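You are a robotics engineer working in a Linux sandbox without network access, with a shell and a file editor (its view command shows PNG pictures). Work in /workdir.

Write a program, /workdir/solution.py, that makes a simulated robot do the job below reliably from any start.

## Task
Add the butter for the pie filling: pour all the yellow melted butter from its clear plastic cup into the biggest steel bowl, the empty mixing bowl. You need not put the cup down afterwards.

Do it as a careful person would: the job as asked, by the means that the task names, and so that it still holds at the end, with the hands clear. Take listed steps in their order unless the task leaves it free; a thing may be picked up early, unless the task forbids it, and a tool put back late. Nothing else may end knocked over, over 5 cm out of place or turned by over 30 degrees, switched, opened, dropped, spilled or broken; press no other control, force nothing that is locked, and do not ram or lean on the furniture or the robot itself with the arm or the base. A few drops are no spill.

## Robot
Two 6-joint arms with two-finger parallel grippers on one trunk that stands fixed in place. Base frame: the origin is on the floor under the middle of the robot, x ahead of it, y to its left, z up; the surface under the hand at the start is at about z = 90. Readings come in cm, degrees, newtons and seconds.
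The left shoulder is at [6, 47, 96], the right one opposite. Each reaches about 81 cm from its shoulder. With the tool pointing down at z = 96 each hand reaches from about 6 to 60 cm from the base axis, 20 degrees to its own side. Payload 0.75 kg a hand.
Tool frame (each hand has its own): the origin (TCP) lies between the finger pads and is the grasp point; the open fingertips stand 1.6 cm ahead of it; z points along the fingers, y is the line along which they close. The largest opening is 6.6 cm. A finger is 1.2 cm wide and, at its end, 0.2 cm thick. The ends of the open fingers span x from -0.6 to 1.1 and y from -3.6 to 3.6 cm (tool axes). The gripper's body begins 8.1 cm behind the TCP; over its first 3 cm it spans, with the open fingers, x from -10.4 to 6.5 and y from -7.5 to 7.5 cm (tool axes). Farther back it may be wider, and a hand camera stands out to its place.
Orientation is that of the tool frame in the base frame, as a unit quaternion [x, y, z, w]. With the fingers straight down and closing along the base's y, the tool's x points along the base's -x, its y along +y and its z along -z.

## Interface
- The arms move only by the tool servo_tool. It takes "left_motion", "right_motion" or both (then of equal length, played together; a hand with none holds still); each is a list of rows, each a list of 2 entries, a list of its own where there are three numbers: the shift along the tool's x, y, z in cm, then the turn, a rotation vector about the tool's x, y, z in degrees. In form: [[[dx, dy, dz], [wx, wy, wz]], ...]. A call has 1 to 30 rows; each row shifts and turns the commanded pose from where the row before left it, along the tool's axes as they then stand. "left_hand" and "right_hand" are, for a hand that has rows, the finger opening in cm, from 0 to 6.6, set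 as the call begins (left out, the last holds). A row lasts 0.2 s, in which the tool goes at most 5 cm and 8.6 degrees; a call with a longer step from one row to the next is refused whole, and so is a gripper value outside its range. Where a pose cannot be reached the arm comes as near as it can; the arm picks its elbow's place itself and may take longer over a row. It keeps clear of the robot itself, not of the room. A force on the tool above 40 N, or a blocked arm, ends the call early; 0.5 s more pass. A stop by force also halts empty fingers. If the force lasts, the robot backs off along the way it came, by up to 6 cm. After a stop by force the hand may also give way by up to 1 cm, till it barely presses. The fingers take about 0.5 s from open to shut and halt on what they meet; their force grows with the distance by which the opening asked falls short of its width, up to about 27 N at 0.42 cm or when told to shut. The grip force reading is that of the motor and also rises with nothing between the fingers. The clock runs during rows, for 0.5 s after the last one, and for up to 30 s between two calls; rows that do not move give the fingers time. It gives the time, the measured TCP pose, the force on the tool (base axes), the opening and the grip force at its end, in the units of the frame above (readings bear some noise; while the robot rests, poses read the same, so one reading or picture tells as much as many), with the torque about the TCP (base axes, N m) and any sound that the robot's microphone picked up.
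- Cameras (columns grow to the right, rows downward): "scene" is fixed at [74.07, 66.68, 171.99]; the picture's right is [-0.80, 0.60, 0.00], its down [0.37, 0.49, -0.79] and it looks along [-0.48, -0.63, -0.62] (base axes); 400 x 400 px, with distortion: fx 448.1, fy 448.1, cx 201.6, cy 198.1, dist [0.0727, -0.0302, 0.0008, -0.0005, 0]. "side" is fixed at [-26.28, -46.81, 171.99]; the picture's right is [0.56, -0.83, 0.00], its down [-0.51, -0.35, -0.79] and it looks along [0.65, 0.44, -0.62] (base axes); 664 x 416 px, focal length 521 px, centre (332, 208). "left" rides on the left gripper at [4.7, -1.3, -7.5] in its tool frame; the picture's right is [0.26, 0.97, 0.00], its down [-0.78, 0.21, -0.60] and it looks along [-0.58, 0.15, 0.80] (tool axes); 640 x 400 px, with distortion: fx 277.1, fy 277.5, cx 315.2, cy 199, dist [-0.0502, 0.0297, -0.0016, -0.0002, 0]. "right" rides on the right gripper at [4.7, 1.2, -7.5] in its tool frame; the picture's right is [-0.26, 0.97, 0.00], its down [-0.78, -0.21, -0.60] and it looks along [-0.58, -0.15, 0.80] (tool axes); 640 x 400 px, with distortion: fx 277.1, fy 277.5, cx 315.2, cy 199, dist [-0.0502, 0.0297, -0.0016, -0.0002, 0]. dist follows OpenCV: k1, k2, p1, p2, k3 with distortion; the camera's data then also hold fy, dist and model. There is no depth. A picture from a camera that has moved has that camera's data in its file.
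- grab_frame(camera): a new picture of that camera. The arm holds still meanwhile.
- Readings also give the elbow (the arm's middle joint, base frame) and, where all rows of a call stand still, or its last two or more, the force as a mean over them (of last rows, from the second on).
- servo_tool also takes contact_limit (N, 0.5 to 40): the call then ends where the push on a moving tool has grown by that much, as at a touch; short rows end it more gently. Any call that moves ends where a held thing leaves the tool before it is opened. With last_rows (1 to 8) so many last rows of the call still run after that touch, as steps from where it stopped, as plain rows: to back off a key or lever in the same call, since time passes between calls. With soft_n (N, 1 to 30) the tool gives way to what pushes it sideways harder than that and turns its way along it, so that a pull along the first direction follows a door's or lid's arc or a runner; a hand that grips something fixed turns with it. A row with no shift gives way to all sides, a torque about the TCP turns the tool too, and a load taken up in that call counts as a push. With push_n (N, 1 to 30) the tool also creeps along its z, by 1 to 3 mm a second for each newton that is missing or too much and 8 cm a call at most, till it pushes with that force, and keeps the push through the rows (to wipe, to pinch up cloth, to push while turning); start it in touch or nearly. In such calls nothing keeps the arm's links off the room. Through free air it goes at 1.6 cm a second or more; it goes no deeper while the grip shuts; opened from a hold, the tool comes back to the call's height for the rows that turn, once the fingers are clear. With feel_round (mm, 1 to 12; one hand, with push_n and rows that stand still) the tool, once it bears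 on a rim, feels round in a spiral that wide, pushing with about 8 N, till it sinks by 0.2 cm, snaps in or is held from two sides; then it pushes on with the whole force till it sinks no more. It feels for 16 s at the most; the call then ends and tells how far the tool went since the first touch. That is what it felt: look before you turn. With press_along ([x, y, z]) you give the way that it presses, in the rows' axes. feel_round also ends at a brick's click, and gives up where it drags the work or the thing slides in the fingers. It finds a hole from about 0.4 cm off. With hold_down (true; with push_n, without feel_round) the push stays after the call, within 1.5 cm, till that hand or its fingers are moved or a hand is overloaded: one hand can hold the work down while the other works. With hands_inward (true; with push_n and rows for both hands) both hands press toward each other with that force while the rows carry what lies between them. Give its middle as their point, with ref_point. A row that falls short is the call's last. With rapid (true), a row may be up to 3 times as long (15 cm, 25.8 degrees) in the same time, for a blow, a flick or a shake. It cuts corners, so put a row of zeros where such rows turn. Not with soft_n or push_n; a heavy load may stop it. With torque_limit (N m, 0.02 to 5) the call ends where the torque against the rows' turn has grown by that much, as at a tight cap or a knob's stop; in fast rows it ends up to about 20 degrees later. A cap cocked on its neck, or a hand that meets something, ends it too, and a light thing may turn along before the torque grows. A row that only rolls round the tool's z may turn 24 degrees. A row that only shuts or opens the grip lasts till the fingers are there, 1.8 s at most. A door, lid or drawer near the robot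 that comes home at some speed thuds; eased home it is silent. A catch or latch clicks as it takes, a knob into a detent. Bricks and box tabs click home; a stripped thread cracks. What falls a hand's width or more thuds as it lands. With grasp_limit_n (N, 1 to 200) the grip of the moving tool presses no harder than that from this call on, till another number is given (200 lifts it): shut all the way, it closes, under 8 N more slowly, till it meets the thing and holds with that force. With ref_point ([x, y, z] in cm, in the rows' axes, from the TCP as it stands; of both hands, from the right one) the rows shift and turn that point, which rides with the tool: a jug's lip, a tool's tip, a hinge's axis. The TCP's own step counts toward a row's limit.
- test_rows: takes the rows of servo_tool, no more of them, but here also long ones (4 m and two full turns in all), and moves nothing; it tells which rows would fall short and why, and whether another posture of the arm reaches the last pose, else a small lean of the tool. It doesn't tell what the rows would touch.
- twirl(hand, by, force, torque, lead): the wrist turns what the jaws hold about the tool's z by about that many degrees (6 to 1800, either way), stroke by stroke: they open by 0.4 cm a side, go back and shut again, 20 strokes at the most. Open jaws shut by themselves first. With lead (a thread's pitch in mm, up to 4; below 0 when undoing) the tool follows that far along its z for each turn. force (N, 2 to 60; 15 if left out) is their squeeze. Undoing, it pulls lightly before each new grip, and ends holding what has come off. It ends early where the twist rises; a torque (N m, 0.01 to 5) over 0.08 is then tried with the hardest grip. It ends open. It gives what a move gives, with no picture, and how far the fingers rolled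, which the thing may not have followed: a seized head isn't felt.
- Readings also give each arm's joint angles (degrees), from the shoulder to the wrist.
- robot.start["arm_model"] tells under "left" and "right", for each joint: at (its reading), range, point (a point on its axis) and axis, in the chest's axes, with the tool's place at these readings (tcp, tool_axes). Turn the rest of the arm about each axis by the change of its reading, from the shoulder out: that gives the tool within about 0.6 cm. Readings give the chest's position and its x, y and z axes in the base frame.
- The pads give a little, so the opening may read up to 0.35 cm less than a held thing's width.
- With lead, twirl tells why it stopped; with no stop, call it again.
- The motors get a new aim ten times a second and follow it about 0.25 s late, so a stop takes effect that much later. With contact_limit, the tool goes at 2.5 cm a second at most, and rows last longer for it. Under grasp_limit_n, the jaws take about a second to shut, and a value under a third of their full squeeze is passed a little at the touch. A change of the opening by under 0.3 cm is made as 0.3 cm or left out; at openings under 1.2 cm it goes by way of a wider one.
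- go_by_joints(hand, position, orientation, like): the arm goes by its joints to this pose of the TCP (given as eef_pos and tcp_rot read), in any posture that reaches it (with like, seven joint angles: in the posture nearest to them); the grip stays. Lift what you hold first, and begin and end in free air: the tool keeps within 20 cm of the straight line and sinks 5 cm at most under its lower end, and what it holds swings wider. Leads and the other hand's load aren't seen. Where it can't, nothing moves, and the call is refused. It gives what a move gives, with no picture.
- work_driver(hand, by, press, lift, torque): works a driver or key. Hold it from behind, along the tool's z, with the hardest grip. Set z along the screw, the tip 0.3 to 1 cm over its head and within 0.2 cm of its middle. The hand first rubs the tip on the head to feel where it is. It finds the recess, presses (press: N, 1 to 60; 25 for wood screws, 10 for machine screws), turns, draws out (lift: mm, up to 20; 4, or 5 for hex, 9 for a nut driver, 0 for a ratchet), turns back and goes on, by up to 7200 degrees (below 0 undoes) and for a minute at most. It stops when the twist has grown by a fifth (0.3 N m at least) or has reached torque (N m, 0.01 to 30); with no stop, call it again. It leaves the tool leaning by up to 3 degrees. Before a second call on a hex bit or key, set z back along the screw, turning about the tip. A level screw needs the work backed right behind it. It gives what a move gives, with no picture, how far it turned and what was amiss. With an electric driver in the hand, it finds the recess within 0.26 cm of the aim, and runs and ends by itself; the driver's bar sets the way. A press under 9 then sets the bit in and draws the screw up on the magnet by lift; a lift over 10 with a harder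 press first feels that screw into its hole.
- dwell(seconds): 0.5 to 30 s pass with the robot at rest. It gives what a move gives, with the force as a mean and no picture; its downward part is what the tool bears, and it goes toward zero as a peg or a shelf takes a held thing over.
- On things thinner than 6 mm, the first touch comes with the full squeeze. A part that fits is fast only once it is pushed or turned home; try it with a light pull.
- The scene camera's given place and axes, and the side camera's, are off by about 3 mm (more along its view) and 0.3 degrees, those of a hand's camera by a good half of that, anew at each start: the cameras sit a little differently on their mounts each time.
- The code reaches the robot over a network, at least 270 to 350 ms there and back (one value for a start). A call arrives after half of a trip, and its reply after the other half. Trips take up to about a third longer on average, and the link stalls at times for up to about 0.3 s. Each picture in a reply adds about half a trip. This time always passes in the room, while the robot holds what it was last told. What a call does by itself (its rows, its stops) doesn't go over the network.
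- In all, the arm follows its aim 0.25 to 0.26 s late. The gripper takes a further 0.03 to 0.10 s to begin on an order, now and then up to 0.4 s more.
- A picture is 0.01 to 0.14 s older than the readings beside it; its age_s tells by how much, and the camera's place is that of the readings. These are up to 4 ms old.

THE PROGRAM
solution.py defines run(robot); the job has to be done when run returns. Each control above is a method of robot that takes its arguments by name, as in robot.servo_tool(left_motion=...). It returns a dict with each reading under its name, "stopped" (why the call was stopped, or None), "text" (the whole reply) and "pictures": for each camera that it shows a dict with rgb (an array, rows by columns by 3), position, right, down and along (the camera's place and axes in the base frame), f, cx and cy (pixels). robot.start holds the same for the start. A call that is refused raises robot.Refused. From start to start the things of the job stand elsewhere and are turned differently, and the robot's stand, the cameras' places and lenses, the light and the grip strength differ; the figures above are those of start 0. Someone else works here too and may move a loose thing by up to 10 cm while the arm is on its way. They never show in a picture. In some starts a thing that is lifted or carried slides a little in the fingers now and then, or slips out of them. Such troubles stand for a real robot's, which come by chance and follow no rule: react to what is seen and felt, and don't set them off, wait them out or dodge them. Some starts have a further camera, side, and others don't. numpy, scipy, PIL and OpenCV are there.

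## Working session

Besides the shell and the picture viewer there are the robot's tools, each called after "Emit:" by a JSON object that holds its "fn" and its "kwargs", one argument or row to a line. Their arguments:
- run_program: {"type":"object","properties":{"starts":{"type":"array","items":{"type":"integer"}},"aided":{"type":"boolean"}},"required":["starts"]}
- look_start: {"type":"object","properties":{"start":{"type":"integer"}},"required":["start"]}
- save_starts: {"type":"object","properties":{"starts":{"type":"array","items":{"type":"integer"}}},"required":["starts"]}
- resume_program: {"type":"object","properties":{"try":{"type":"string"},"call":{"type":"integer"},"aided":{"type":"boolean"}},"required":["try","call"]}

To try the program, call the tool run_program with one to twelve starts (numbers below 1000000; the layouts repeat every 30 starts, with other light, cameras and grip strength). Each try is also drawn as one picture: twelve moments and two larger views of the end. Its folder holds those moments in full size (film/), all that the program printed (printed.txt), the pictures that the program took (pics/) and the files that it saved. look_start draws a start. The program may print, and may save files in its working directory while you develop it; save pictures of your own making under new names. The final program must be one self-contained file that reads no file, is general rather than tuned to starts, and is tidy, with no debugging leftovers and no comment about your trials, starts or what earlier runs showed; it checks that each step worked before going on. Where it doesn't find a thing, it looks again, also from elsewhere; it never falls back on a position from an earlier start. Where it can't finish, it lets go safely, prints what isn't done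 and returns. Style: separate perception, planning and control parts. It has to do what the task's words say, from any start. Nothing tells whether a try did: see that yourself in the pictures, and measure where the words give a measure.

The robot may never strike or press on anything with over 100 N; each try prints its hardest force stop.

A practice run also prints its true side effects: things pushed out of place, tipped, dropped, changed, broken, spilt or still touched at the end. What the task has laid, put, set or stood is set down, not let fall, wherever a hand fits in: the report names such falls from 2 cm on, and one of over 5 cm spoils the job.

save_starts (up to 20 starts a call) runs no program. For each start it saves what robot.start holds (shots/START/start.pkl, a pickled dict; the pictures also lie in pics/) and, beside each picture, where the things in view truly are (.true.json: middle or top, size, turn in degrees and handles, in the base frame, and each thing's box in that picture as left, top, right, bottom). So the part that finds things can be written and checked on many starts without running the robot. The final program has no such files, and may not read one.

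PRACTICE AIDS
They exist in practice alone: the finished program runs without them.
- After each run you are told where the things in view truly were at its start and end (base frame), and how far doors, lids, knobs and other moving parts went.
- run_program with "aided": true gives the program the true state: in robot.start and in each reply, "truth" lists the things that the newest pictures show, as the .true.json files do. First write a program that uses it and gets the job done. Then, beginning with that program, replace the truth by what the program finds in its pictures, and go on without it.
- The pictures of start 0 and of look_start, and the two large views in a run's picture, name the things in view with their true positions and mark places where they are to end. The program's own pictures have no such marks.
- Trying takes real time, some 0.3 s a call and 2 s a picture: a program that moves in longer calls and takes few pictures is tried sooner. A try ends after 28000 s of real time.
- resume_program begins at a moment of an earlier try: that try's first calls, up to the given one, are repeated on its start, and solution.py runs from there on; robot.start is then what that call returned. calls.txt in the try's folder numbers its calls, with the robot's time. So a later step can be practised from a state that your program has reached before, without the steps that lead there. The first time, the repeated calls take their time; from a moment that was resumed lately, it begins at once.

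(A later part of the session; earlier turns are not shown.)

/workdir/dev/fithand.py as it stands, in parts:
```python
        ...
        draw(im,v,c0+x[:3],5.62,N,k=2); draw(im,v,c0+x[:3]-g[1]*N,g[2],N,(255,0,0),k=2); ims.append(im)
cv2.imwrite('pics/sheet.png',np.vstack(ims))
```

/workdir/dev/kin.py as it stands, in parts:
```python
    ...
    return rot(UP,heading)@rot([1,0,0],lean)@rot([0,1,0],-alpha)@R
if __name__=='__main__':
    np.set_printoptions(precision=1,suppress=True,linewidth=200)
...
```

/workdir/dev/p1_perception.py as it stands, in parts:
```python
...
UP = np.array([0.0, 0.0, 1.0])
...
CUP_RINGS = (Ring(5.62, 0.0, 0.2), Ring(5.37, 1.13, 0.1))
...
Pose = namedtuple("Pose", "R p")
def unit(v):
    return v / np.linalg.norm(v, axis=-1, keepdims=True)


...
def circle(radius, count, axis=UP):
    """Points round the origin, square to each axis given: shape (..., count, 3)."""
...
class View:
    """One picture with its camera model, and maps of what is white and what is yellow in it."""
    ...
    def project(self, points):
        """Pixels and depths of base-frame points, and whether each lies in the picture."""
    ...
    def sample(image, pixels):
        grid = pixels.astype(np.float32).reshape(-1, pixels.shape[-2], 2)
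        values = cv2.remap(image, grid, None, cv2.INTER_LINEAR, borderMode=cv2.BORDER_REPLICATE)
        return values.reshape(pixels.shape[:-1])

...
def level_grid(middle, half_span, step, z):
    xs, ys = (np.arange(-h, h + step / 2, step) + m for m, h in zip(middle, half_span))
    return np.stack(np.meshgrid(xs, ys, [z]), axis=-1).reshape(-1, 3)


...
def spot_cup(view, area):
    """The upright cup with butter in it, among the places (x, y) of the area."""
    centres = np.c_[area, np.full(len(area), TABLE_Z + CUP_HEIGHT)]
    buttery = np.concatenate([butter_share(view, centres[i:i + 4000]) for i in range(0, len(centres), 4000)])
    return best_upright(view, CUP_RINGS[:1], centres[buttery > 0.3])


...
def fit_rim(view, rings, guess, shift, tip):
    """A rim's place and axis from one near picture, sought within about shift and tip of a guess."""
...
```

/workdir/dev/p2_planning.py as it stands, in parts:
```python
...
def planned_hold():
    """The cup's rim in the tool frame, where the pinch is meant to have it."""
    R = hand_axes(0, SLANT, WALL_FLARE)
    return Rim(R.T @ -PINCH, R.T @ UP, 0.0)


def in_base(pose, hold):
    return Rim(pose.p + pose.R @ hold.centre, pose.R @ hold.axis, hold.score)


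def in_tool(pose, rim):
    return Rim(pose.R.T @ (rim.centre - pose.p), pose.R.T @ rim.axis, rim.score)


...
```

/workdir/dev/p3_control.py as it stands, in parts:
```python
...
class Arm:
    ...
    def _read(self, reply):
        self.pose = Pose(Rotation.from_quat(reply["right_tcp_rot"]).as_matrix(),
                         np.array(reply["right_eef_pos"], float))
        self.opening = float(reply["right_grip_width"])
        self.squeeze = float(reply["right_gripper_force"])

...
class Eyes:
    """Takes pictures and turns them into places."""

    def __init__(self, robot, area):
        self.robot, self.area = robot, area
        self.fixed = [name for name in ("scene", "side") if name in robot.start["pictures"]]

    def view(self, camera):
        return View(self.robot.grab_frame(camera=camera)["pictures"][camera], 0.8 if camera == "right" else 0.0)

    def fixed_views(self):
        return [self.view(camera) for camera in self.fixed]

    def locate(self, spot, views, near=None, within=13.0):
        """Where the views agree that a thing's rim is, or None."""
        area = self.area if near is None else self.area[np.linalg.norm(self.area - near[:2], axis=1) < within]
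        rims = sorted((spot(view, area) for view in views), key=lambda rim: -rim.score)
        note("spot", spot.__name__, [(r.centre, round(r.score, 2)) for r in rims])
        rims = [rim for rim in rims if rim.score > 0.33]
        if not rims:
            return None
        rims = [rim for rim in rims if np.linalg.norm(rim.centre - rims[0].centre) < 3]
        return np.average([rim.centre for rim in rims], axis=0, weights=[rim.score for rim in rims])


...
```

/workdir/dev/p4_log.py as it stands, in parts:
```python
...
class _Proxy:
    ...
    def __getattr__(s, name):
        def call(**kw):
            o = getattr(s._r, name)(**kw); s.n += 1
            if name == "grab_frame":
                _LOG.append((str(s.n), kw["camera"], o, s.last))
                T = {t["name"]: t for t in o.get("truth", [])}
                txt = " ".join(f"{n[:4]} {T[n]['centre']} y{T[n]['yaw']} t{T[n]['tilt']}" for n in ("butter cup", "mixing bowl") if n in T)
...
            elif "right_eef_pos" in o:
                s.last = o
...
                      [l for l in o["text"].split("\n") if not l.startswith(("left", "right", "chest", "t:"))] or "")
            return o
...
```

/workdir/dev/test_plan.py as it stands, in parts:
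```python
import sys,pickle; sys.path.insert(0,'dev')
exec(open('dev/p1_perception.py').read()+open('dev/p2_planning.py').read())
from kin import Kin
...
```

View /workdir/runs/005_start7/film.png

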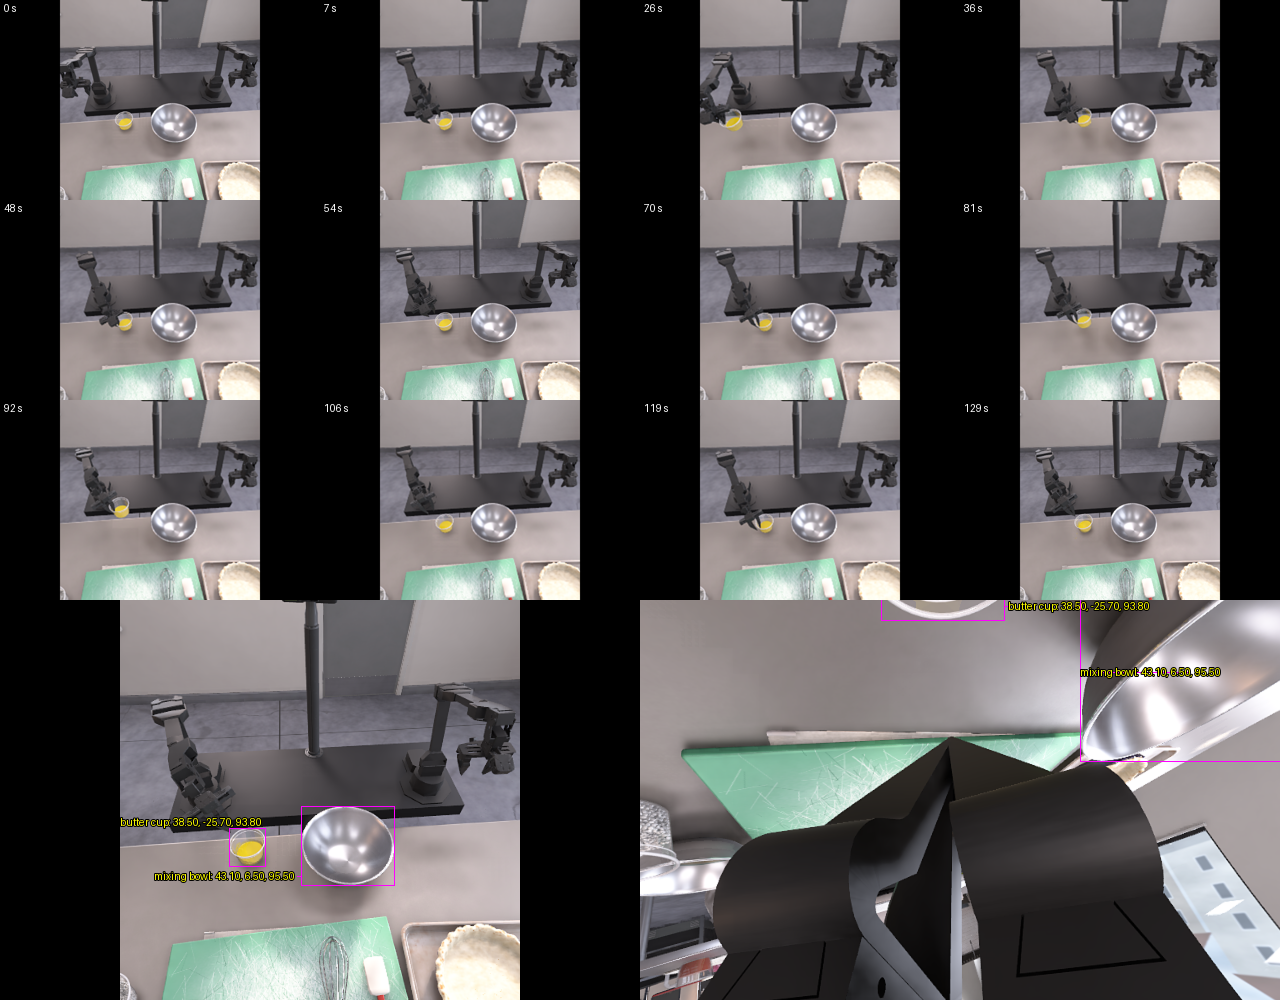

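```bash
cd /workdir; cat > dev/level.py <<'E'
import sys,pickle,os; sys.path.insert(0,'dev')
from p1_perception import *
area=level_grid((42,-28),(15,18),.5,0)[:,:2]; out=[]
for s in range(20):
    d=pickle.load(open(f'shots/{s}/start.pkl','rb')); o=[]
    for cam in('scene','side'):
        v=View(d['pictures'][cam]); r=spot_cup(v,area); away=unit((r.centre-v.position)*[1,1,0])
        hs=np.arange(0.5,6,.05); P=r.centre+(hs[:,None]-7.4)*UP+(4.3+hs[:,None]*.15)*away
        px,_,_=v.project(P); rgb=d['pictures'][cam]['rgb'].astype(np.float32); c=v.sample(np.minimum(rgb[...,0],rgb[...,1])-rgb[...,2],px[None])[0]
        o.append(round(float(hs[np.where(c>c.max()/2)[0].max()]),1))
    out.append(o)
print(out)
E
python3 dev/level.py
cat > dev/ovl.py <<'E'
import sys,pickle; sys.path.insert(0,'dev')
exec(open('dev/p1_perception.py').read()+open('dev/p2_planning.py').read())
np.set_printoptions(precision=2,suppress=True,linewidth=200)
def load(run):
    return {int(t):(o,last) for t,c,o,last in pickle.load(open(f'runs/{run}/log.pkl','rb')) if c=='right'}
def pose(last): return Pose(Rotation.from_quat(last['right_tcp_rot']).as_matrix(),np.array(last['right_eef_pos']))
def overlay(o,v,rim,txt):
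    im=o['pictures']['right']['rgb'][:,:,::-1].copy()
    for ring,col in zip(CUP_RINGS,((0,0,255),(255,0,0))):
        px,_,ok=v.project(rim.centre-ring.depth*rim.axis+circle(ring.radius,200,rim.axis))
        for p in px[ok]: cv2.circle(im,(int(p[0]),int(p[1])),1,col,-1)
    im=im[:280,240:]; cv2.putText(im,txt,(5,270),0,.5,(0,255,0),1); return im
def sheet(ims,n=4):
    while len(ims)%n: ims.append(ims[0]*0)
    cv2.imwrite('pics/sheet.png',np.vstack([np.hstack(ims[i:i+n]) for i in range(0,len(ims),n)]))
if __name__=='__main__':
    ims=[]
    for run,ids in (('005_start6',(121,125,129,137)),('005_start4',(121,125,137,25)),('005_start7',(65,69)),('004_start6',(9,)),('004_start4',(31,))):
        L=load(run)
        for i in ids:
            o,last=L[i]; P=pose(last); v=View(o['pictures']['right'],.8); r=fit_rim(v,CUP_RINGS,in_base(P,planned_hold()),1.5,10); h=in_tool(P,r)
            ims.append(overlay(o,v,r,f'{run[4:]} {i} s{r.score:.2f} d{h.centre@h.axis:.1f}')); print(run,i,h.centre,h.axis)
    sheet(ims)
E
python3 dev/ovl.py
```

```text
[[1.4, 1.3], [1.4, 1.5], [1.2, 1.2], [1.3, 1.2], [1.6, 1.6], [1.2, 1.5], [1.3, 1.0], [1.2, 2.7], [1.3, 1.3], [1.4, 1.2], [1.3, 1.2], [1.2, 1.3], [1.3, 1.1], [1.4, 1.3], [1.2, 1.4], [1.2, 1.4], [1.4, 1.5], [1.5, 1.5], [1.3, 1.5], [1.4, 1.3]]
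005_start6 121 [-0.99  4.67 -0.99] [-0.51  0.18 -0.84]
005_start6 125 [-0.54  4.57 -1.76] [-0.47  0.09 -0.88]
005_start6 129 [-0.48  4.33 -0.88] [-0.51  0.18 -0.84]
005_start6 137 [-0.98  4.12 -0.31] [-0.44  0.23 -0.87]
005_start4 121 [-0.44  4.97 -2.11] [-0.57  0.16 -0.81]
005_start4 125 [-0.32  4.78 -2.58] [-0.51  0.07 -0.86]
005_start4 137 [-0.99  4.02 -1.01] [-0.47  0.26 -0.85]
005_start4 25 [ 0.74  5.44 -1.27] [-0.35  0.13 -0.93]
005_start7 65 [-0.51  5.28 -1.07] [-0.52  0.21 -0.83]
005_start7 69 [-0.87  4.78 -1.55] [-0.47  0.07 -0.88]
004_start6 9 [-0.82  5.1  -0.87] [-0.52  0.17 -0.84]
004_start4 31 [-0.13  5.07 -0.78] [-0.44  0.2  -0.88]
```

View /workdir/pics/sheet.png

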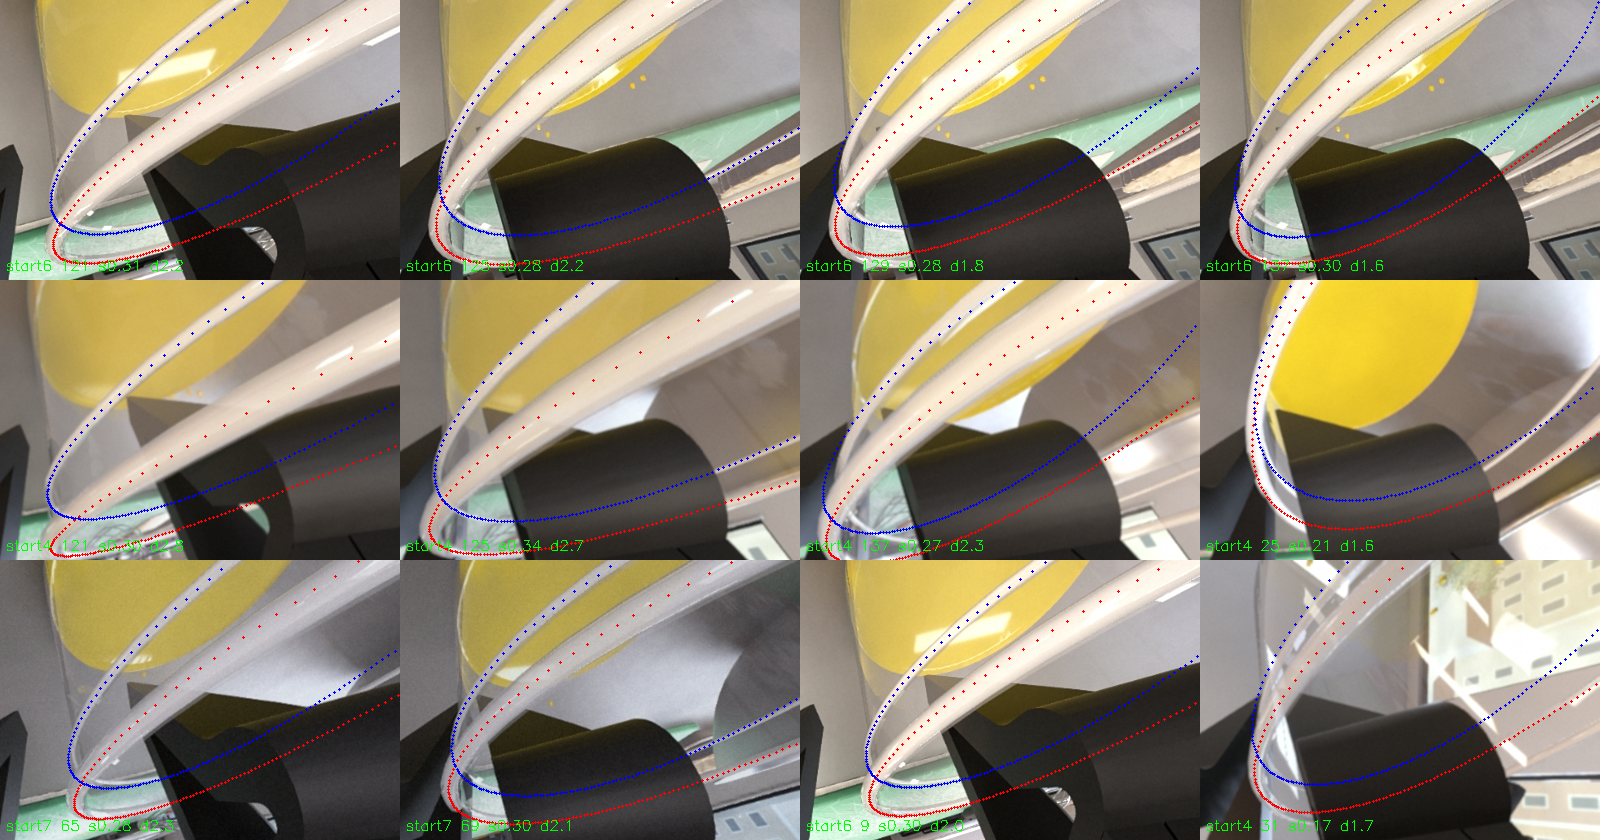

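```bash
cd /workdir && cat dev/p1_perception.py
```

```text
"""Pour the melted butter from its plastic cup into the big steel mixing bowl.

The cup is wider than the gripper opens, so the right hand pinches its wall,
carries it over the bowl and rolls it about its lip. Units: cm, degrees, N, s.
"""
from collections import namedtuple

import cv2
import numpy as np
from scipy.spatial.transform import Rotation

UP = np.array([0.0, 0.0, 1.0])
TABLE_Z = 90.0

# A round thing is seen by its bright rings: radius, depth under the rim, half thickness.
Ring = namedtuple("Ring", "radius depth tube")
CUP_RINGS = (Ring(5.62, 0.0, 0.2), Ring(5.37, 1.13, 0.1))
CUP_HEIGHT = 7.4
CUP_FOOT_RADIUS = 4.4
BOWL_RINGS = (Ring(14.2, 0.0, 0.25),)
BOWL_HEIGHT = 10.7

# Middle of a rim, the direction in which it opens, and how well the picture bears it out.
Rim = namedtuple("Rim", "centre axis score")
Pose = namedtuple("Pose", "R p")


def unit(v):
    return v / np.linalg.norm(v, axis=-1, keepdims=True)


def turn(axis, degrees):
    return Rotation.from_rotvec(unit(np.asarray(axis, float)) * degrees, degrees=True).as_matrix()


def turn_onto(a, b):
    """The shortest rotation that takes direction a to direction b."""
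    return Rotation.align_vectors([b], [a])[0].as_matrix()


def angle_between(a, b):
    return float(np.degrees(np.arccos(np.clip(unit(a) @ unit(b), -1.0, 1.0))))


def bearing(v):
    return float(np.degrees(np.arctan2(v[1], v[0])))


def circle(radius, count, axis=UP):
    """Points round the origin, square to each axis given: shape (..., count, 3)."""
    helper = np.eye(3)[np.argmin(np.abs(np.reshape(axis, (-1, 3))[0]))]
    u = unit(np.cross(helper, axis))[..., None, :]
    v = np.cross(np.asarray(axis)[..., None, :], u)
    a = np.arange(count)[:, None] * 2 * np.pi / count
    return radius * (np.cos(a) * u + np.sin(a) * v)


# --------------------------------------------------------------------------- perception

class View:
    """One picture with its camera model, and maps of what is white and what is yellow in it."""

    def __init__(self, picture, dark_weight=0.0):
        self.dark_weight = dark_weight
        rgb = cv2.GaussianBlur(np.asarray(picture["rgb"], np.float32), (0, 0), 0.7)
        self.size = np.array(rgb.shape[1::-1])
        self.position = np.array(picture["position"], float)
        axes = np.array([picture["right"], picture["down"], picture["along"]], float)
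        self.axes = Rotation.from_matrix(axes.T).as_matrix()
        self.focal = np.array([picture["f"], picture.get("fy", picture["f"])], float)
        self.middle = np.array([picture["cx"], picture["cy"]], float)
        self.dist = np.array(picture.get("dist", np.zeros(5)), float)
        red, green, blue = rgb[..., 0], rgb[..., 1], rgb[..., 2]
        self.white = rgb.min(axis=2)
        chroma = np.minimum(red, green) - blue
        self.yellow = ((chroma > 25) & (chroma > 0.2 * red)
                       & (np.abs(red - green) < 0.7 * chroma)).astype(np.float32)

    def project(self, points):
        """Pixels and depths of base-frame points, and whether each lies in the picture."""
        q = (points - self.position) @ self.axes
        depth = np.maximum(q[..., 2], 1e-3)
        x, y = np.clip(q[..., 0] / depth, -3, 3), np.clip(q[..., 1] / depth, -3, 3)
        k1, k2, p1, p2, k3 = self.dist
        r2 = np.minimum(x * x + y * y, 2.0)
        gain = 1 + r2 * (k1 + r2 * (k2 + r2 * k3))
        pixels = np.stack([x * gain + 2 * p1 * x * y + p2 * (r2 + 2 * x * x),
                           y * gain + 2 * p2 * x * y + p1 * (r2 + 2 * y * y)], axis=-1)
        pixels = pixels * self.focal + self.middle
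        inside = (q[..., 2] > 1) & np.all((pixels >= 0) & (pixels <= self.size - 1), axis=-1)
        return pixels, depth, inside

    @staticmethod
    def sample(image, pixels):
        grid = pixels.astype(np.float32).reshape(-1, pixels.shape[-2], 2)
        values = cv2.remap(image, grid, None, cv2.INTER_LINEAR, borderMode=cv2.BORDER_REPLICATE)
        return values.reshape(pixels.shape[:-1])

    def ring_score(self, rings, centres, axes=UP, count=64):
        """For each placing of a thing: how much its rings stand out as bright lines, 0 to 1."""
        total = 0.0
        for ring in rings:
            points = (centres - ring.depth * axes)[:, None, :] + circle(ring.radius, count, axes)
            pixels, depth, inside = self.project(points)
            along = np.roll(pixels, -1, axis=1) - np.roll(pixels, 1, axis=1)
            across = unit(along[..., ::-1] * [1, -1] + 1e-9)
            half = (ring.tube * self.focal[0] / depth)[..., None]
            core, flank = 0.5 * half * across, (1.2 * half + 1.4) * across
            edges = np.array([self.sample(self.white, pixels + side * core)
                              - self.sample(self.white, pixels + side * flank) for side in (1, -1)])
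            bright, dark = np.clip(edges / 25, 0, 1), np.clip(-edges / 25, 0, 1)
            line = np.sqrt(bright[0] * bright[1]) + self.dark_weight * np.sqrt(dark[0] * dark[1])
            total = total + ring.tube * np.mean(inside * line, axis=1)
        return total / sum(ring.tube for ring in rings)

    def yellow_share(self, centres, radius):
        """For each level disc: the share of it that looks yellow."""
        disc = np.vstack([circle(radius, 12), circle(radius / 2, 6)])
        pixels, _, inside = self.project(centres[:, None, :] + disc)
        return np.mean(inside * self.sample(self.yellow, pixels), axis=1)


def level_grid(middle, half_span, step, z):
    xs, ys = (np.arange(-h, h + step / 2, step) + m for m, h in zip(middle, half_span))
    return np.stack(np.meshgrid(xs, ys, [z]), axis=-1).reshape(-1, 3)


def best_upright(view, rings, centres):
    """The best of these places for a thing that stands upright, refined."""
    if len(centres) == 0:
        return Rim(None, UP, 0.0)
    scores = np.concatenate([view.ring_score(rings, centres[i:i + 4000], count=40)
                             for i in range(0, len(centres), 4000)])
    fine = np.vstack([level_grid(c[:2], (0.4, 0.4), 0.1, c[2]) for c in centres[np.argsort(scores)[-8:]]])
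    scores = view.ring_score(rings, fine, count=120)
    return Rim(fine[np.argmax(scores)], UP, float(scores.max()))


def butter_share(view, rim_centres):
    """How yellow the floor of a cup that stands under each rim looks, 0 to 1."""
    return view.yellow_share(rim_centres - (CUP_HEIGHT - 1.2) * UP, 3.0)


def spot_cup(view, area):
    """The upright cup with butter in it, among the places (x, y) of the area."""
    centres = np.c_[area, np.full(len(area), TABLE_Z + CUP_HEIGHT)]
    buttery = np.concatenate([butter_share(view, centres[i:i + 4000]) for i in range(0, len(centres), 4000)])
    return best_upright(view, CUP_RINGS[:1], centres[buttery > 0.3])


def spot_bowl(view, area):
    """The mixing bowl, told from all other bowls by its width."""
    return best_upright(view, BOWL_RINGS, np.c_[area, np.full(len(area), TABLE_Z + BOWL_HEIGHT)])


def fit_rim(view, rings, guess, shift, tip):
    """A rim's place and axis from one near picture, sought within about shift and tip of a guess."""
    rng = np.random.default_rng(0)
    sideways = circle(np.tan(np.radians(tip)), 4, guess.axis)[:2]

    def placings(x):
        return guess.centre + x[:, :3] * shift, unit(guess.axis + x[:, 3:] @ sideways)

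    def rate(x, count):
        return view.ring_score(rings, *placings(x), count=count) - 0.004 * np.sum(x * x, axis=1)

    x = rng.normal(0, 0.5, (6000, 5))
    x = x[np.argsort(rate(x, 48))[-48:]]
    for spread, keep in ((0.2, 48), (0.15, 32), (0.1, 24), (0.1, 12), (0.06, 6), (0.04, 3), (0.025, 2), (0.015, 1)):
        steps = rng.normal(0, spread, (len(x), max(40, 600 // len(x)), 5))
        steps[:, 0] = 0
        tries = x[:, None, :] + steps
        scores = rate(tries.reshape(-1, 5), 96).reshape(len(x), -1)
        x = tries[np.arange(len(x)), scores.argmax(axis=1)][np.argsort(scores.max(axis=1))[-keep:]]
    centres, axes = placings(x)
    return Rim(centres[0], axes[0], float(view.ring_score(rings, centres, axes, count=120)[0]))
```

```bash
cd /workdir && cat dev/p2_planning.py dev/p3_control.py
```

```text
# --------------------------------------------------------------------------- planning

SLANT = 35.0        # the fingers' lean from plumb, along the wall that they pinch
WALL_FLARE = 8.0    # the wall's own outward lean, which the pads must match
PINCH = np.array([0.6, -5.05, -1.7])    # the grasp point from the rim's middle: ahead, left, up
LIP_ANGLE = 115.0   # where on the rim the butter leaves, to the left of the hand's heading
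FLOW_TILT = 38.0    # the butter stays in the cup up to about this tilt
EMPTY_TILT = 120.0
CLEARANCE = 2.5     # what moves over the bowl keeps this far above its rim
GRIPPER_BODY = np.array([[x, y, z] for x in (-10.4, 6.5) for y in (-7.5, 7.5) for z in (-8.1, -11.1)])


class Reach:
    """How far the arm gets, from the robot's own description of it."""

    def __init__(self, start, hand):
        model = start["arm_model"][hand]
        shoulder, elbow, wrist = (np.array(model["point"][i], float) for i in (1, 3, 5))
        self.shoulder = np.array(start["chest position"]) + shoulder @ np.array(start["chest axes"])
        self.arm = 0.98 * (np.linalg.norm(elbow - shoulder) + np.linalg.norm(wrist - elbow))
        self.hand = float(np.linalg.norm(np.array(model["tcp"]) - wrist))

    def heading(self, point):
        return bearing(point - self.shoulder)

    def limit(self, pose):
        """The pose, drawn back level toward the shoulder as far as it lies out of reach."""
        wrist = pose.p - self.hand * pose.R[:, 2] - self.shoulder
        room = np.sqrt(max(self.arm ** 2 - wrist[2] ** 2, 0.0))
        excess = max(np.linalg.norm(wrist[:2]) - room, 0.0)
        return Pose(pose.R, pose.p - excess * unit(wrist * [1, 1, 0]))

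    def area(self):
        """The places (x, y) on the table that are worth searching."""
        places = level_grid((50, -10), (35, 65), 0.5, 0)[:, :2]
        return places[np.linalg.norm(places - self.shoulder[:2], axis=1) < self.arm + self.hand + 8]


def hand_axes(heading, slant, flare=0.0):
    """Fingers down, slanted toward the heading, with the hand leaning to its right by flare."""
    return turn(UP, heading) @ turn([1, 0, 0], flare) @ turn([0, 1, 0], -slant) @ np.diag([-1.0, 1.0, -1.0])


def pinch_pose(reach, centre, back=0.0):
    """The hand astride the right wall of the cup whose rim has this middle, or drawn back from there."""
    heading = reach.heading(centre) - 8
    R = hand_axes(heading, SLANT, WALL_FLARE)
    return Pose(R, centre + turn(UP, heading) @ PINCH - back * R[:, 2])


def look_pose(reach, centre):
    """The hand where its camera sees the cup's whole rim past the open fingers."""
    R = pinch_pose(reach, centre).R
    return Pose(R, centre - 12.5 * R[:, 2])


def planned_hold():
    """The cup's rim in the tool frame, where the pinch is meant to have it."""
    R = hand_axes(0, SLANT, WALL_FLARE)
    return Rim(R.T @ -PINCH, R.T @ UP, 0.0)


def in_base(pose, hold):
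    return Rim(pose.p + pose.R @ hold.centre, pose.R @ hold.axis, hold.score)


def in_tool(pose, rim):
    return Rim(pose.R.T @ (rim.centre - pose.p), pose.R.T @ rim.axis, rim.score)


class Pour:
    """The hand's pose for each tilt of the held cup, with the cup's lip over the bowl."""

    def __init__(self, reach, hold, bowl):
        self.reach, self.bowl = reach, bowl
        ahead = unit(UP - hold.axis[2] * hold.axis)
        cup_axes = np.column_stack([ahead, np.cross(hold.axis, ahead), hold.axis])
        heading = reach.heading(bowl)
        self.upright = turn(UP, heading) @ cup_axes.T
        self.way = turn(UP, heading + LIP_ANGLE)[:, 0]
        self.lip = hold.centre + CUP_RINGS[0].radius * self.upright.T @ self.way
        self.aim = bowl - 1.5 * self.way
        self.outline = np.vstack([
            hold.centre + circle(CUP_RINGS[0].radius + CUP_RINGS[0].tube, 24, hold.axis),
            hold.centre - CUP_HEIGHT * hold.axis + circle(CUP_FOOT_RADIUS, 24, hold.axis),
            GRIPPER_BODY,
            circle(5.0, 12) - reach.hand * UP])

    def pose(self, tilt):
        R = turn(np.cross(UP, self.way), tilt) @ self.upright
        p = self.aim - R @ self.lip
        p[2] = self.bowl[2] + CLEARANCE - np.min(self.outline @ R[2])
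        return Pose(R, p)

    def miss(self, pose):
        """How far from the bowl's middle the butter falls from this pose."""
        return float(np.linalg.norm((pose.p + pose.R @ self.lip - self.aim)[:2]))


# --------------------------------------------------------------------------- control

ROW_TIME = 0.2
MAX_ROWS = 30
OPEN = 6.6
GRIP_FORCE = 22.0


class Halted(Exception):
    """A move ended before its last row."""


class Unfinished(Exception):
    """The job cannot be carried on."""


def eased(seconds):
    """Shares of a move, one for each row, that start and end gently."""
    count = max(2, int(np.ceil(seconds / ROW_TIME)))
    return (1 - np.cos(np.pi * np.arange(1, count + 1) / count)) / 2


class Arm:
    """The right arm. Its joints are soft, so the pose it is told and the pose it reads differ."""

    def __init__(self, robot):
        self.robot = robot
        self._read(robot.start)
        self.told = self.pose

    def _read(self, reply):
        self.pose = Pose(Rotation.from_quat(reply["right_tcp_rot"]).as_matrix(),
                         np.array(reply["right_eef_pos"], float))
        self.opening = float(reply["right_grip_width"])
        self.squeeze = float(reply["right_gripper_force"])

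    @property
    def lag(self):
        return self.told.p - self.pose.p

    def follow(self, poses, **options):
        for first in range(0, len(poses), MAX_ROWS):
            rows, last = [], self.told
            for pose in poses[first:first + MAX_ROWS]:
                rows.append([(last.R.T @ (pose.p - last.p)).tolist(),
                             Rotation.from_matrix(last.R.T @ pose.R).as_rotvec(degrees=True).tolist()])
                last = pose
            reply = self.robot.servo_tool(right_motion=rows, **options)
            self._read(reply)
            self.told = self.pose if reply["stopped"] else last
            if reply["stopped"]:
                raise Halted(reply["stopped"])

    def move(self, goal, speed=12.0, turn_rate=30.0, **options):
        """Tell the tool along a straight line to the goal, at these mean rates."""
        start = self.told
        spin = Rotation.from_matrix(goal.R @ start.R.T).as_rotvec(degrees=True)
        seconds = max(np.linalg.norm(goal.p - start.p) / speed, np.linalg.norm(spin) / turn_rate, 0.6)
        self.follow([Pose(Rotation.from_rotvec(k * spin, degrees=True).as_matrix() @ start.R,
                          start.p + k * (goal.p - start.p)) for k in eased(seconds)], **options)

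    def arrive(self, goal, speed=4.0, **options):
        """Move so that the tool reads the goal, allowing for how it now trails what it is told."""
        self.move(Pose(goal.R @ self.pose.R.T @ self.told.R, goal.p + self.lag), speed, **options)

    def shift(self, by, speed=5.0):
        self.move(Pose(self.told.R, self.told.p + by), speed)

    def grip(self, opening, seconds=0.8, **options):
        self.follow([self.told] * round(seconds / ROW_TIME), right_hand=opening, **options)

    def rest(self, seconds):
        self._read(self.robot.dwell(seconds=seconds))


class Eyes:
    """Takes pictures and turns them into places."""

    def __init__(self, robot, area):
        self.robot, self.area = robot, area
        self.fixed = [name for name in ("scene", "side") if name in robot.start["pictures"]]

    def view(self, camera):
        return View(self.robot.grab_frame(camera=camera)["pictures"][camera], 0.8 if camera == "right" else 0.0)

    def fixed_views(self):
        return [self.view(camera) for camera in self.fixed]

    def locate(self, spot, views, near=None, within=13.0):
        """Where the views agree that a thing's rim is, or None."""
        area = self.area if near is None else self.area[np.linalg.norm(self.area - near[:2], axis=1) < within]
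        rims = sorted((spot(view, area) for view in views), key=lambda rim: -rim.score)
        note("spot", spot.__name__, [(r.centre, round(r.score, 2)) for r in rims])
        rims = [rim for rim in rims if rim.score > 0.33]
        if not rims:
            return None
        rims = [rim for rim in rims if np.linalg.norm(rim.centre - rims[0].centre) < 3]
        return np.average([rim.centre for rim in rims], axis=0, weights=[rim.score for rim in rims])


# --------------------------------------------------------------------------- the job

class Job:
    def __init__(self, robot):
        self.reach = Reach(robot.start, "right")
        self.arm = Arm(robot)
        self.eyes = Eyes(robot, self.reach.area())
        self.home = self.arm.pose
        self.cup = self.bowl = self.hold = self.pinched_at = None

    def do(self):
        views = self.eyes.fixed_views()
        self.cup = self.eyes.locate(spot_cup, views)
        self.bowl = self.eyes.locate(spot_bowl, views)
        for _ in range(4):
            if self.straddle_wall():
                break
            self.cup = self.eyes.locate(spot_cup, self.eyes.fixed_views())
        else:
            raise Unfinished("no grasp")
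        self.pick_up()
        self.pour()
        self.put_back()

    def see_cup(self, guess, shift, tip):
        """The standing cup by the hand camera: its rim as seen, its middle, and the hand's true lean."""
        rim = fit_rim(self.eyes.view("right"), CUP_RINGS, guess, shift, tip)
        lean = turn_onto(rim.axis, UP)
        tcp = self.arm.pose.p
        centre = tcp + lean @ (rim.centre - tcp)
        note("see", rim, centre)
        return rim, centre, lean

    def straddle_wall(self):
        arm = self.arm
        arm.move(look_pose(self.reach, self.cup), right_hand=OPEN)
        rim, centre, lean = self.see_cup(Rim(self.cup, UP, 0), 3.0, 7.0)
        if rim.score < 0.3:
            return False
        goal = pinch_pose(self.reach, centre, 5.5)
        arm.arrive(Pose(lean.T @ goal.R, goal.p), 6.0)
        rim, centre, lean = self.see_cup(Rim(arm.pose.p + lean.T @ (centre - arm.pose.p), rim.axis, 0), 1.5, 2.5)
        if rim.score < 0.2:
            arm.move(look_pose(self.reach, self.cup))
            return False
        for back in (1.2, 0.0):
            goal = pinch_pose(self.reach, centre, back)
            arm.arrive(Pose(lean.T @ goal.R, goal.p), right_hand=4.0)
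        rim, centre, lean = self.see_cup(in_base(arm.pose, planned_hold()), 1.5, 2.5)
        note("off", in_tool(arm.pose, rim).centre - planned_hold().centre)
        self.cup = centre
        return True

    def check_hold(self):
        rim = fit_rim(self.eyes.view("right"), CUP_RINGS, in_base(self.arm.pose, self.hold), 1.5, 10.0)
        self.hold = in_tool(self.arm.pose, rim)
        note("hold", self.hold, angle_between(self.hold.axis, planned_hold().axis))

    def pick_up(self):
        arm = self.arm
        arm.grip(2.0)
        arm.grip(0.0, 1.6, grasp_limit_n=GRIP_FORCE)
        self.pinched_at = arm.told
        self.hold = planned_hold()
        arm.shift(4.5 * UP, 3.0)
        self.check_hold()

    def tilt(self, pour, start, end, seconds, least_lift=0.0):
        arm = self.arm
        before = arm.told.p - pour.pose(start).p
        after = max(arm.lag[2], least_lift) * UP
        poses = []
        for k in eased(seconds):
            pose = pour.pose(start + k * (end - start))
            poses.append(self.reach.limit(Pose(pose.R, pose.p + before + k * (after - before))))
        arm.follow(poses)
        note("tilt", end, "miss", pour.miss(arm.pose), "dz", arm.pose.p[2] - pour.pose(end).p[2])

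    def refind_bowl(self):
        bowl = self.eyes.locate(spot_bowl, self.eyes.fixed_views(), self.bowl)
        if bowl is not None and np.linalg.norm(bowl - self.bowl) > 1.5:
            self.bowl = bowl

    def pour(self):
        arm = self.arm
        self.refind_bowl()
        pour = Pour(self.reach, self.hold, self.bowl)
        over = pour.pose(0)
        over = self.reach.limit(Pose(over.R, over.p + 2.5 * UP))
        arm.shift((over.p[2] - arm.told.p[2]) * UP, 6.0)
        self.lifted = arm.told
        arm.move(over, 9.0, 20.0)
        self.check_hold()
        self.refind_bowl()
        pour = Pour(self.reach, self.hold, self.bowl)
        over = pour.pose(0)
        arm.move(self.reach.limit(Pose(over.R, over.p + 2.5 * UP)), 6.0, 15.0)
        self.tilt(pour, 0, FLOW_TILT, 3.0, 3.0)
        self.check_hold()
        self.refind_bowl()
        self.tilt(pour, FLOW_TILT, 85, 6.0)
        self.check_hold()
        self.tilt(pour, 85, EMPTY_TILT, 3.0)
        self.check_hold()
        arm.rest(3.0)
        self.check_hold()
        self.tilt(pour, EMPTY_TILT, 0, 5.0, 4.0)
        arm.move(Pose(self.lifted.R, self.lifted.p + 1.5 * UP))
        self.check_hold()
        self.refind_bowl()

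    def put_back(self):
        arm = self.arm
        arm.move(self.pinched_at, 5.0)
        arm.grip(3.5)
        arm.shift(-10 * arm.told.R[:, 2])
        self.refind_bowl()


def run(robot):
    Job(robot).do()
```

```bash
cd /workdir && cat dev/p4_log.py dev/kin.py dev/test_plan.py dev/sheet.py dev/ovl.py; ls runs dev
```

```text
# ---- development logger
import pickle as _pickle
np.set_printoptions(precision=2, suppress=True, linewidth=220)
_LOG = []
_out = open("trace.txt", "w")
def _pr(*a): print(*a, file=_out, flush=True)
def note(*a):
    _pr("     ", *[str(x).replace("array", "").replace("np.float64", "") if not isinstance(x, float) else round(x, 2) for x in a])
class _Proxy:
    def __init__(s, r):
        s._r = r; s.start = r.start; s.Refused = r.Refused; s.last = r.start; s.n = 0; s.seen = None
    def __getattr__(s, name):
        def call(**kw):
            o = getattr(s._r, name)(**kw); s.n += 1
            if name == "grab_frame":
                _LOG.append((str(s.n), kw["camera"], o, s.last))
                T = {t["name"]: t for t in o.get("truth", [])}
                txt = " ".join(f"{n[:4]} {T[n]['centre']} y{T[n]['yaw']} t{T[n]['tilt']}" for n in ("butter cup", "mixing bowl") if n in T)
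                _pr(s.n, kw["camera"], txt if txt != s.seen else ""); s.seen = txt; s.T = T
            elif "right_eef_pos" in o:
                s.last = o
                _pr(s.n, name[:5], len(kw.get("right_motion", [])), "t", o["t"], o["right_eef_pos"], "w", o["right_grip_width"], o["right_gripper_force"], "F", o["right_contact_force"], o["stopped"] or "",
                      [l for l in o["text"].split("\n") if not l.startswith(("left", "right", "chest", "t:"))] or "")
            return o
        return call
_run = run
def run(robot):
    try:
        _run(_Proxy(robot))
    finally:
        _pickle.dump(_LOG, open("log.pkl", "wb"))
import numpy as np, pickle
from scipy.spatial.transform import Rotation as Rot
UP=np.array([0,0,1.])
def rot(axis,deg): 
    axis=np.asarray(axis,float); return Rot.from_rotvec(axis/np.linalg.norm(axis)*np.radians(deg)).as_matrix()
class Kin:
    def __init__(s,start,hand):
        m=start['arm_model'][hand]; o=np.array(start['chest position']); 
        s.use=[i for i,a in enumerate(m['axis']) if np.linalg.norm(a)>.5]
        s.axis=np.array(m['axis'])[s.use]; s.axis/=np.linalg.norm(s.axis,axis=1)[:,None]
        s.pt=np.array(m['point'])[s.use]+o; s.q0=np.array(m['at'])[s.use]; s.rng=np.array(m['range'])[s.use]
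        s.p0=np.array(m['tcp'])+o; s.R0=Rot.from_matrix(np.array(m['tool_axes']).T).as_matrix()
    def fk(s,q):
        R=np.eye(3); t=np.zeros(3); A=[];P=[]
        for a,p,d in zip(s.axis,s.pt,q-s.q0):
            A.append(R@a);P.append(R@p+t)
            r=rot(a,d); t=t+R@(p-r@p); R=R@r
        return R@s.R0,R@s.p0+t,np.array(A),np.array(P)
    def ik(s,R,p,q):
        q=q.copy()
        for i in range(60):
            Rc,pc,A,P=s.fk(q)
            e=np.r_[p-pc,20*Rot.from_matrix(R@Rc.T).as_rotvec()]
            if np.linalg.norm(e)<.02: break
            J=np.vstack([np.cross(A,pc-P).T,20*A.T])
            d=np.degrees(np.linalg.solve(J.T@J+1.0*np.eye(6),J.T@e))
            d*=min(1,15/np.abs(d).max())
            q=np.clip(q+d,s.rng[:,0],s.rng[:,1])
        return q,np.linalg.norm(e)
def hand_R(heading,alpha,lean=0):
    # fingers lean alpha from straight down toward heading
    R=np.diag([-1.,1,-1])
    return rot(UP,heading)@rot([1,0,0],lean)@rot([0,1,0],-alpha)@R
if __name__=='__main__':
    np.set_printoptions(precision=1,suppress=True,linewidth=200)
    st=pickle.load(open('shots/0/start.pkl','rb')); k=Kin(st,'right'); sh=np.array([6,-47.])
    for cup in ([34.9,-37.2],[51,-24],[33,-18],[28,-42]):
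      for al in (30,45):
        cup=np.array(cup); h=np.degrees(np.arctan2(*(cup-sh)[::-1]))-8
        R=hand_R(h,al); p=np.r_[cup,96.]-5*R[:,1]
        print(cup,al,k.ik(R,p,k.q0))
    for bowl in ([40.8,11.2],[38.8,-1.1],[48,15]):
      for al,lipdeg,dl in ((45,60,-30),(45,60,30),(35,60,30),(35,60,-30)):
        print('bowl',bowl,al,lipdeg,dl)
        bowl=np.array(bowl); az=np.degrees(np.arctan2(*(bowl-sh)[::-1]))
        R0=hand_R(0,al); l=rot(UP,lipdeg)@[1,0,0]; ax=np.cross(UP,l)
        lip=R0.T@(np.array([0,5.,1.6])+5.3*l)
        q=k.q0
        for th in (0,30,45,60,75,90,105,120):
            R=rot(ax,th)@R0; hd=np.degrees(np.arctan2(R[1,2],R[0,2]))
            R=rot(UP,az+dl*min(1,th/90)-hd)@R
            p=np.r_[bowl,110 if th<45 else 106]-R@lip
            q,e=k.ik(R,p,q)
            box=np.array([[x,y,z] for x in(-10.4,6.5) for y in(-7.5,7.5) for z in(-8.1,-11.1)])@R.T+p
            print('  ',th,q,round(e,1),'tcp',p,'elev',round(np.degrees(np.arcsin(R[2,2]))),'low',box[:,2].min().round(1),'wrist z',(p-20*R[:,2])[2].round(1))
import sys,pickle; sys.path.insert(0,'dev')
exec(open('dev/p1_perception.py').read()+open('dev/p2_planning.py').read())
from kin import Kin
np.set_printoptions(precision=0,suppress=True,linewidth=200)
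st=pickle.load(open('shots/0/start.pkl','rb')); k=Kin(st,'right'); reach=Reach(st,'right')
for D in (50,58,68,78):
  bowl=np.r_[reach.shoulder[:2]+D*np.array([np.cos(1.),np.sin(1.)]),100.7]
  for lip,sw in((90,10),(105,5),(120,0),(135,-5),(120,10)):
    P=Pour(reach,planned_hold(),bowl,lip,sw); q=np.array([50,20,60,0,50,0.]); Q=[];M=[];Z=[];es=0
    for th in range(0,121,5):
        ps=P.pose(th); c=reach.limit(Pose(ps.R,ps.p+2.5*UP)); q,e=k.ik(c.R,c.p,q); Q.append(q); M.append(P.miss(c)); Z.append((ps.p+ps.R@P.lip)[2]); es=max(es,e)
    Q=np.array(Q); print(D,lip,sw,'miss0,40,50,60',np.array(M)[[0,8,10,12]],'z45,60,90,120',np.array(Z)[[9,12,18,24]],'min|j6|',abs(Q[:,4]).min().round(),'j4min',Q[:,2].min().round(),'end',Q[-1],'maxstep',abs(np.diff(Q,axis=0)).max().round(),'err',round(es,1))
import pickle,sys,numpy as np,cv2
run,cam=sys.argv[1:3]; tags=sys.argv[3].split(',') if len(sys.argv)>3 else None
L=pickle.load(open(f'{run}/log.pkl','rb')); ims=[]
for tag,c,o,last in L:
    if c!=cam or (tags and tag not in tags): continue
    im=o['pictures'][c]['rgb'][:,:,::-1].copy(); cv2.putText(im,tag,(5,20),0,0.7,(0,0,255),2); ims.append(im)
n=2 if cam!='scene' else 3
while len(ims)%n: ims.append(ims[0]*0)
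cv2.imwrite('pics/sheet.png',np.vstack([np.hstack(ims[i:i+n]) for i in range(0,len(ims),n)]))
import sys,pickle; sys.path.insert(0,'dev')
exec(open('dev/p1_perception.py').read()+open('dev/p2_planning.py').read())
np.set_printoptions(precision=2,suppress=True,linewidth=200)
def load(run):
    return {int(t):(o,last) for t,c,o,last in pickle.load(open(f'runs/{run}/log.pkl','rb')) if c=='right'}
def pose(last): return Pose(Rotation.from_quat(last['right_tcp_rot']).as_matrix(),np.array(last['right_eef_pos']))
def overlay(o,v,rim,txt):
    im=o['pictures']['right']['rgb'][:,:,::-1].copy()
    for ring,col in zip(CUP_RINGS,((0,0,255),(255,0,0))):
        px,_,ok=v.project(rim.centre-ring.depth*rim.axis+circle(ring.radius,200,rim.axis))
        for p in px[ok]: cv2.circle(im,(int(p[0]),int(p[1])),1,col,-1)
    im=im[:280,240:]; cv2.putText(im,txt,(5,270),0,.5,(0,255,0),1); return im
def sheet(ims,n=4):
    while len(ims)%n: ims.append(ims[0]*0)
    cv2.imwrite('pics/sheet.png',np.vstack([np.hstack(ims[i:i+n]) for i in range(0,len(ims),n)]))
if __name__=='__main__':
    ims=[]
    for run,ids in (('005_start6',(121,125,129,137)),('005_start4',(121,125,137,25)),('005_start7',(65,69)),('004_start6',(9,)),('004_start4',(31,))):
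        L=load(run)
        for i in ids:
            o,last=L[i]; P=pose(last); v=View(o['pictures']['right'],.8); r=fit_rim(v,CUP_RINGS,in_base(P,planned_hold()),1.5,10); h=in_tool(P,r)
            ims.append(overlay(o,v,r,f'{run[4:]} {i} s{r.score:.2f} d{h.centre@h.axis:.1f}')); print(run,i,h.centre,h.axis)
    sheet(ims)
dev:
exp2.py
exp3.py
fitdims.py
fithand.py
kin.py
level.py
ovl.py
p1_perception.py
p2_planning.py
p3_control.py
p4_log.py
per.py
sheet.py
test_fixed.py
test_plan.py

runs:
002_start0
003_start1
004_start2
004_start3
004_start4
004_start5
004_start6
004_start7
005_start4
005_start6
005_start7
```

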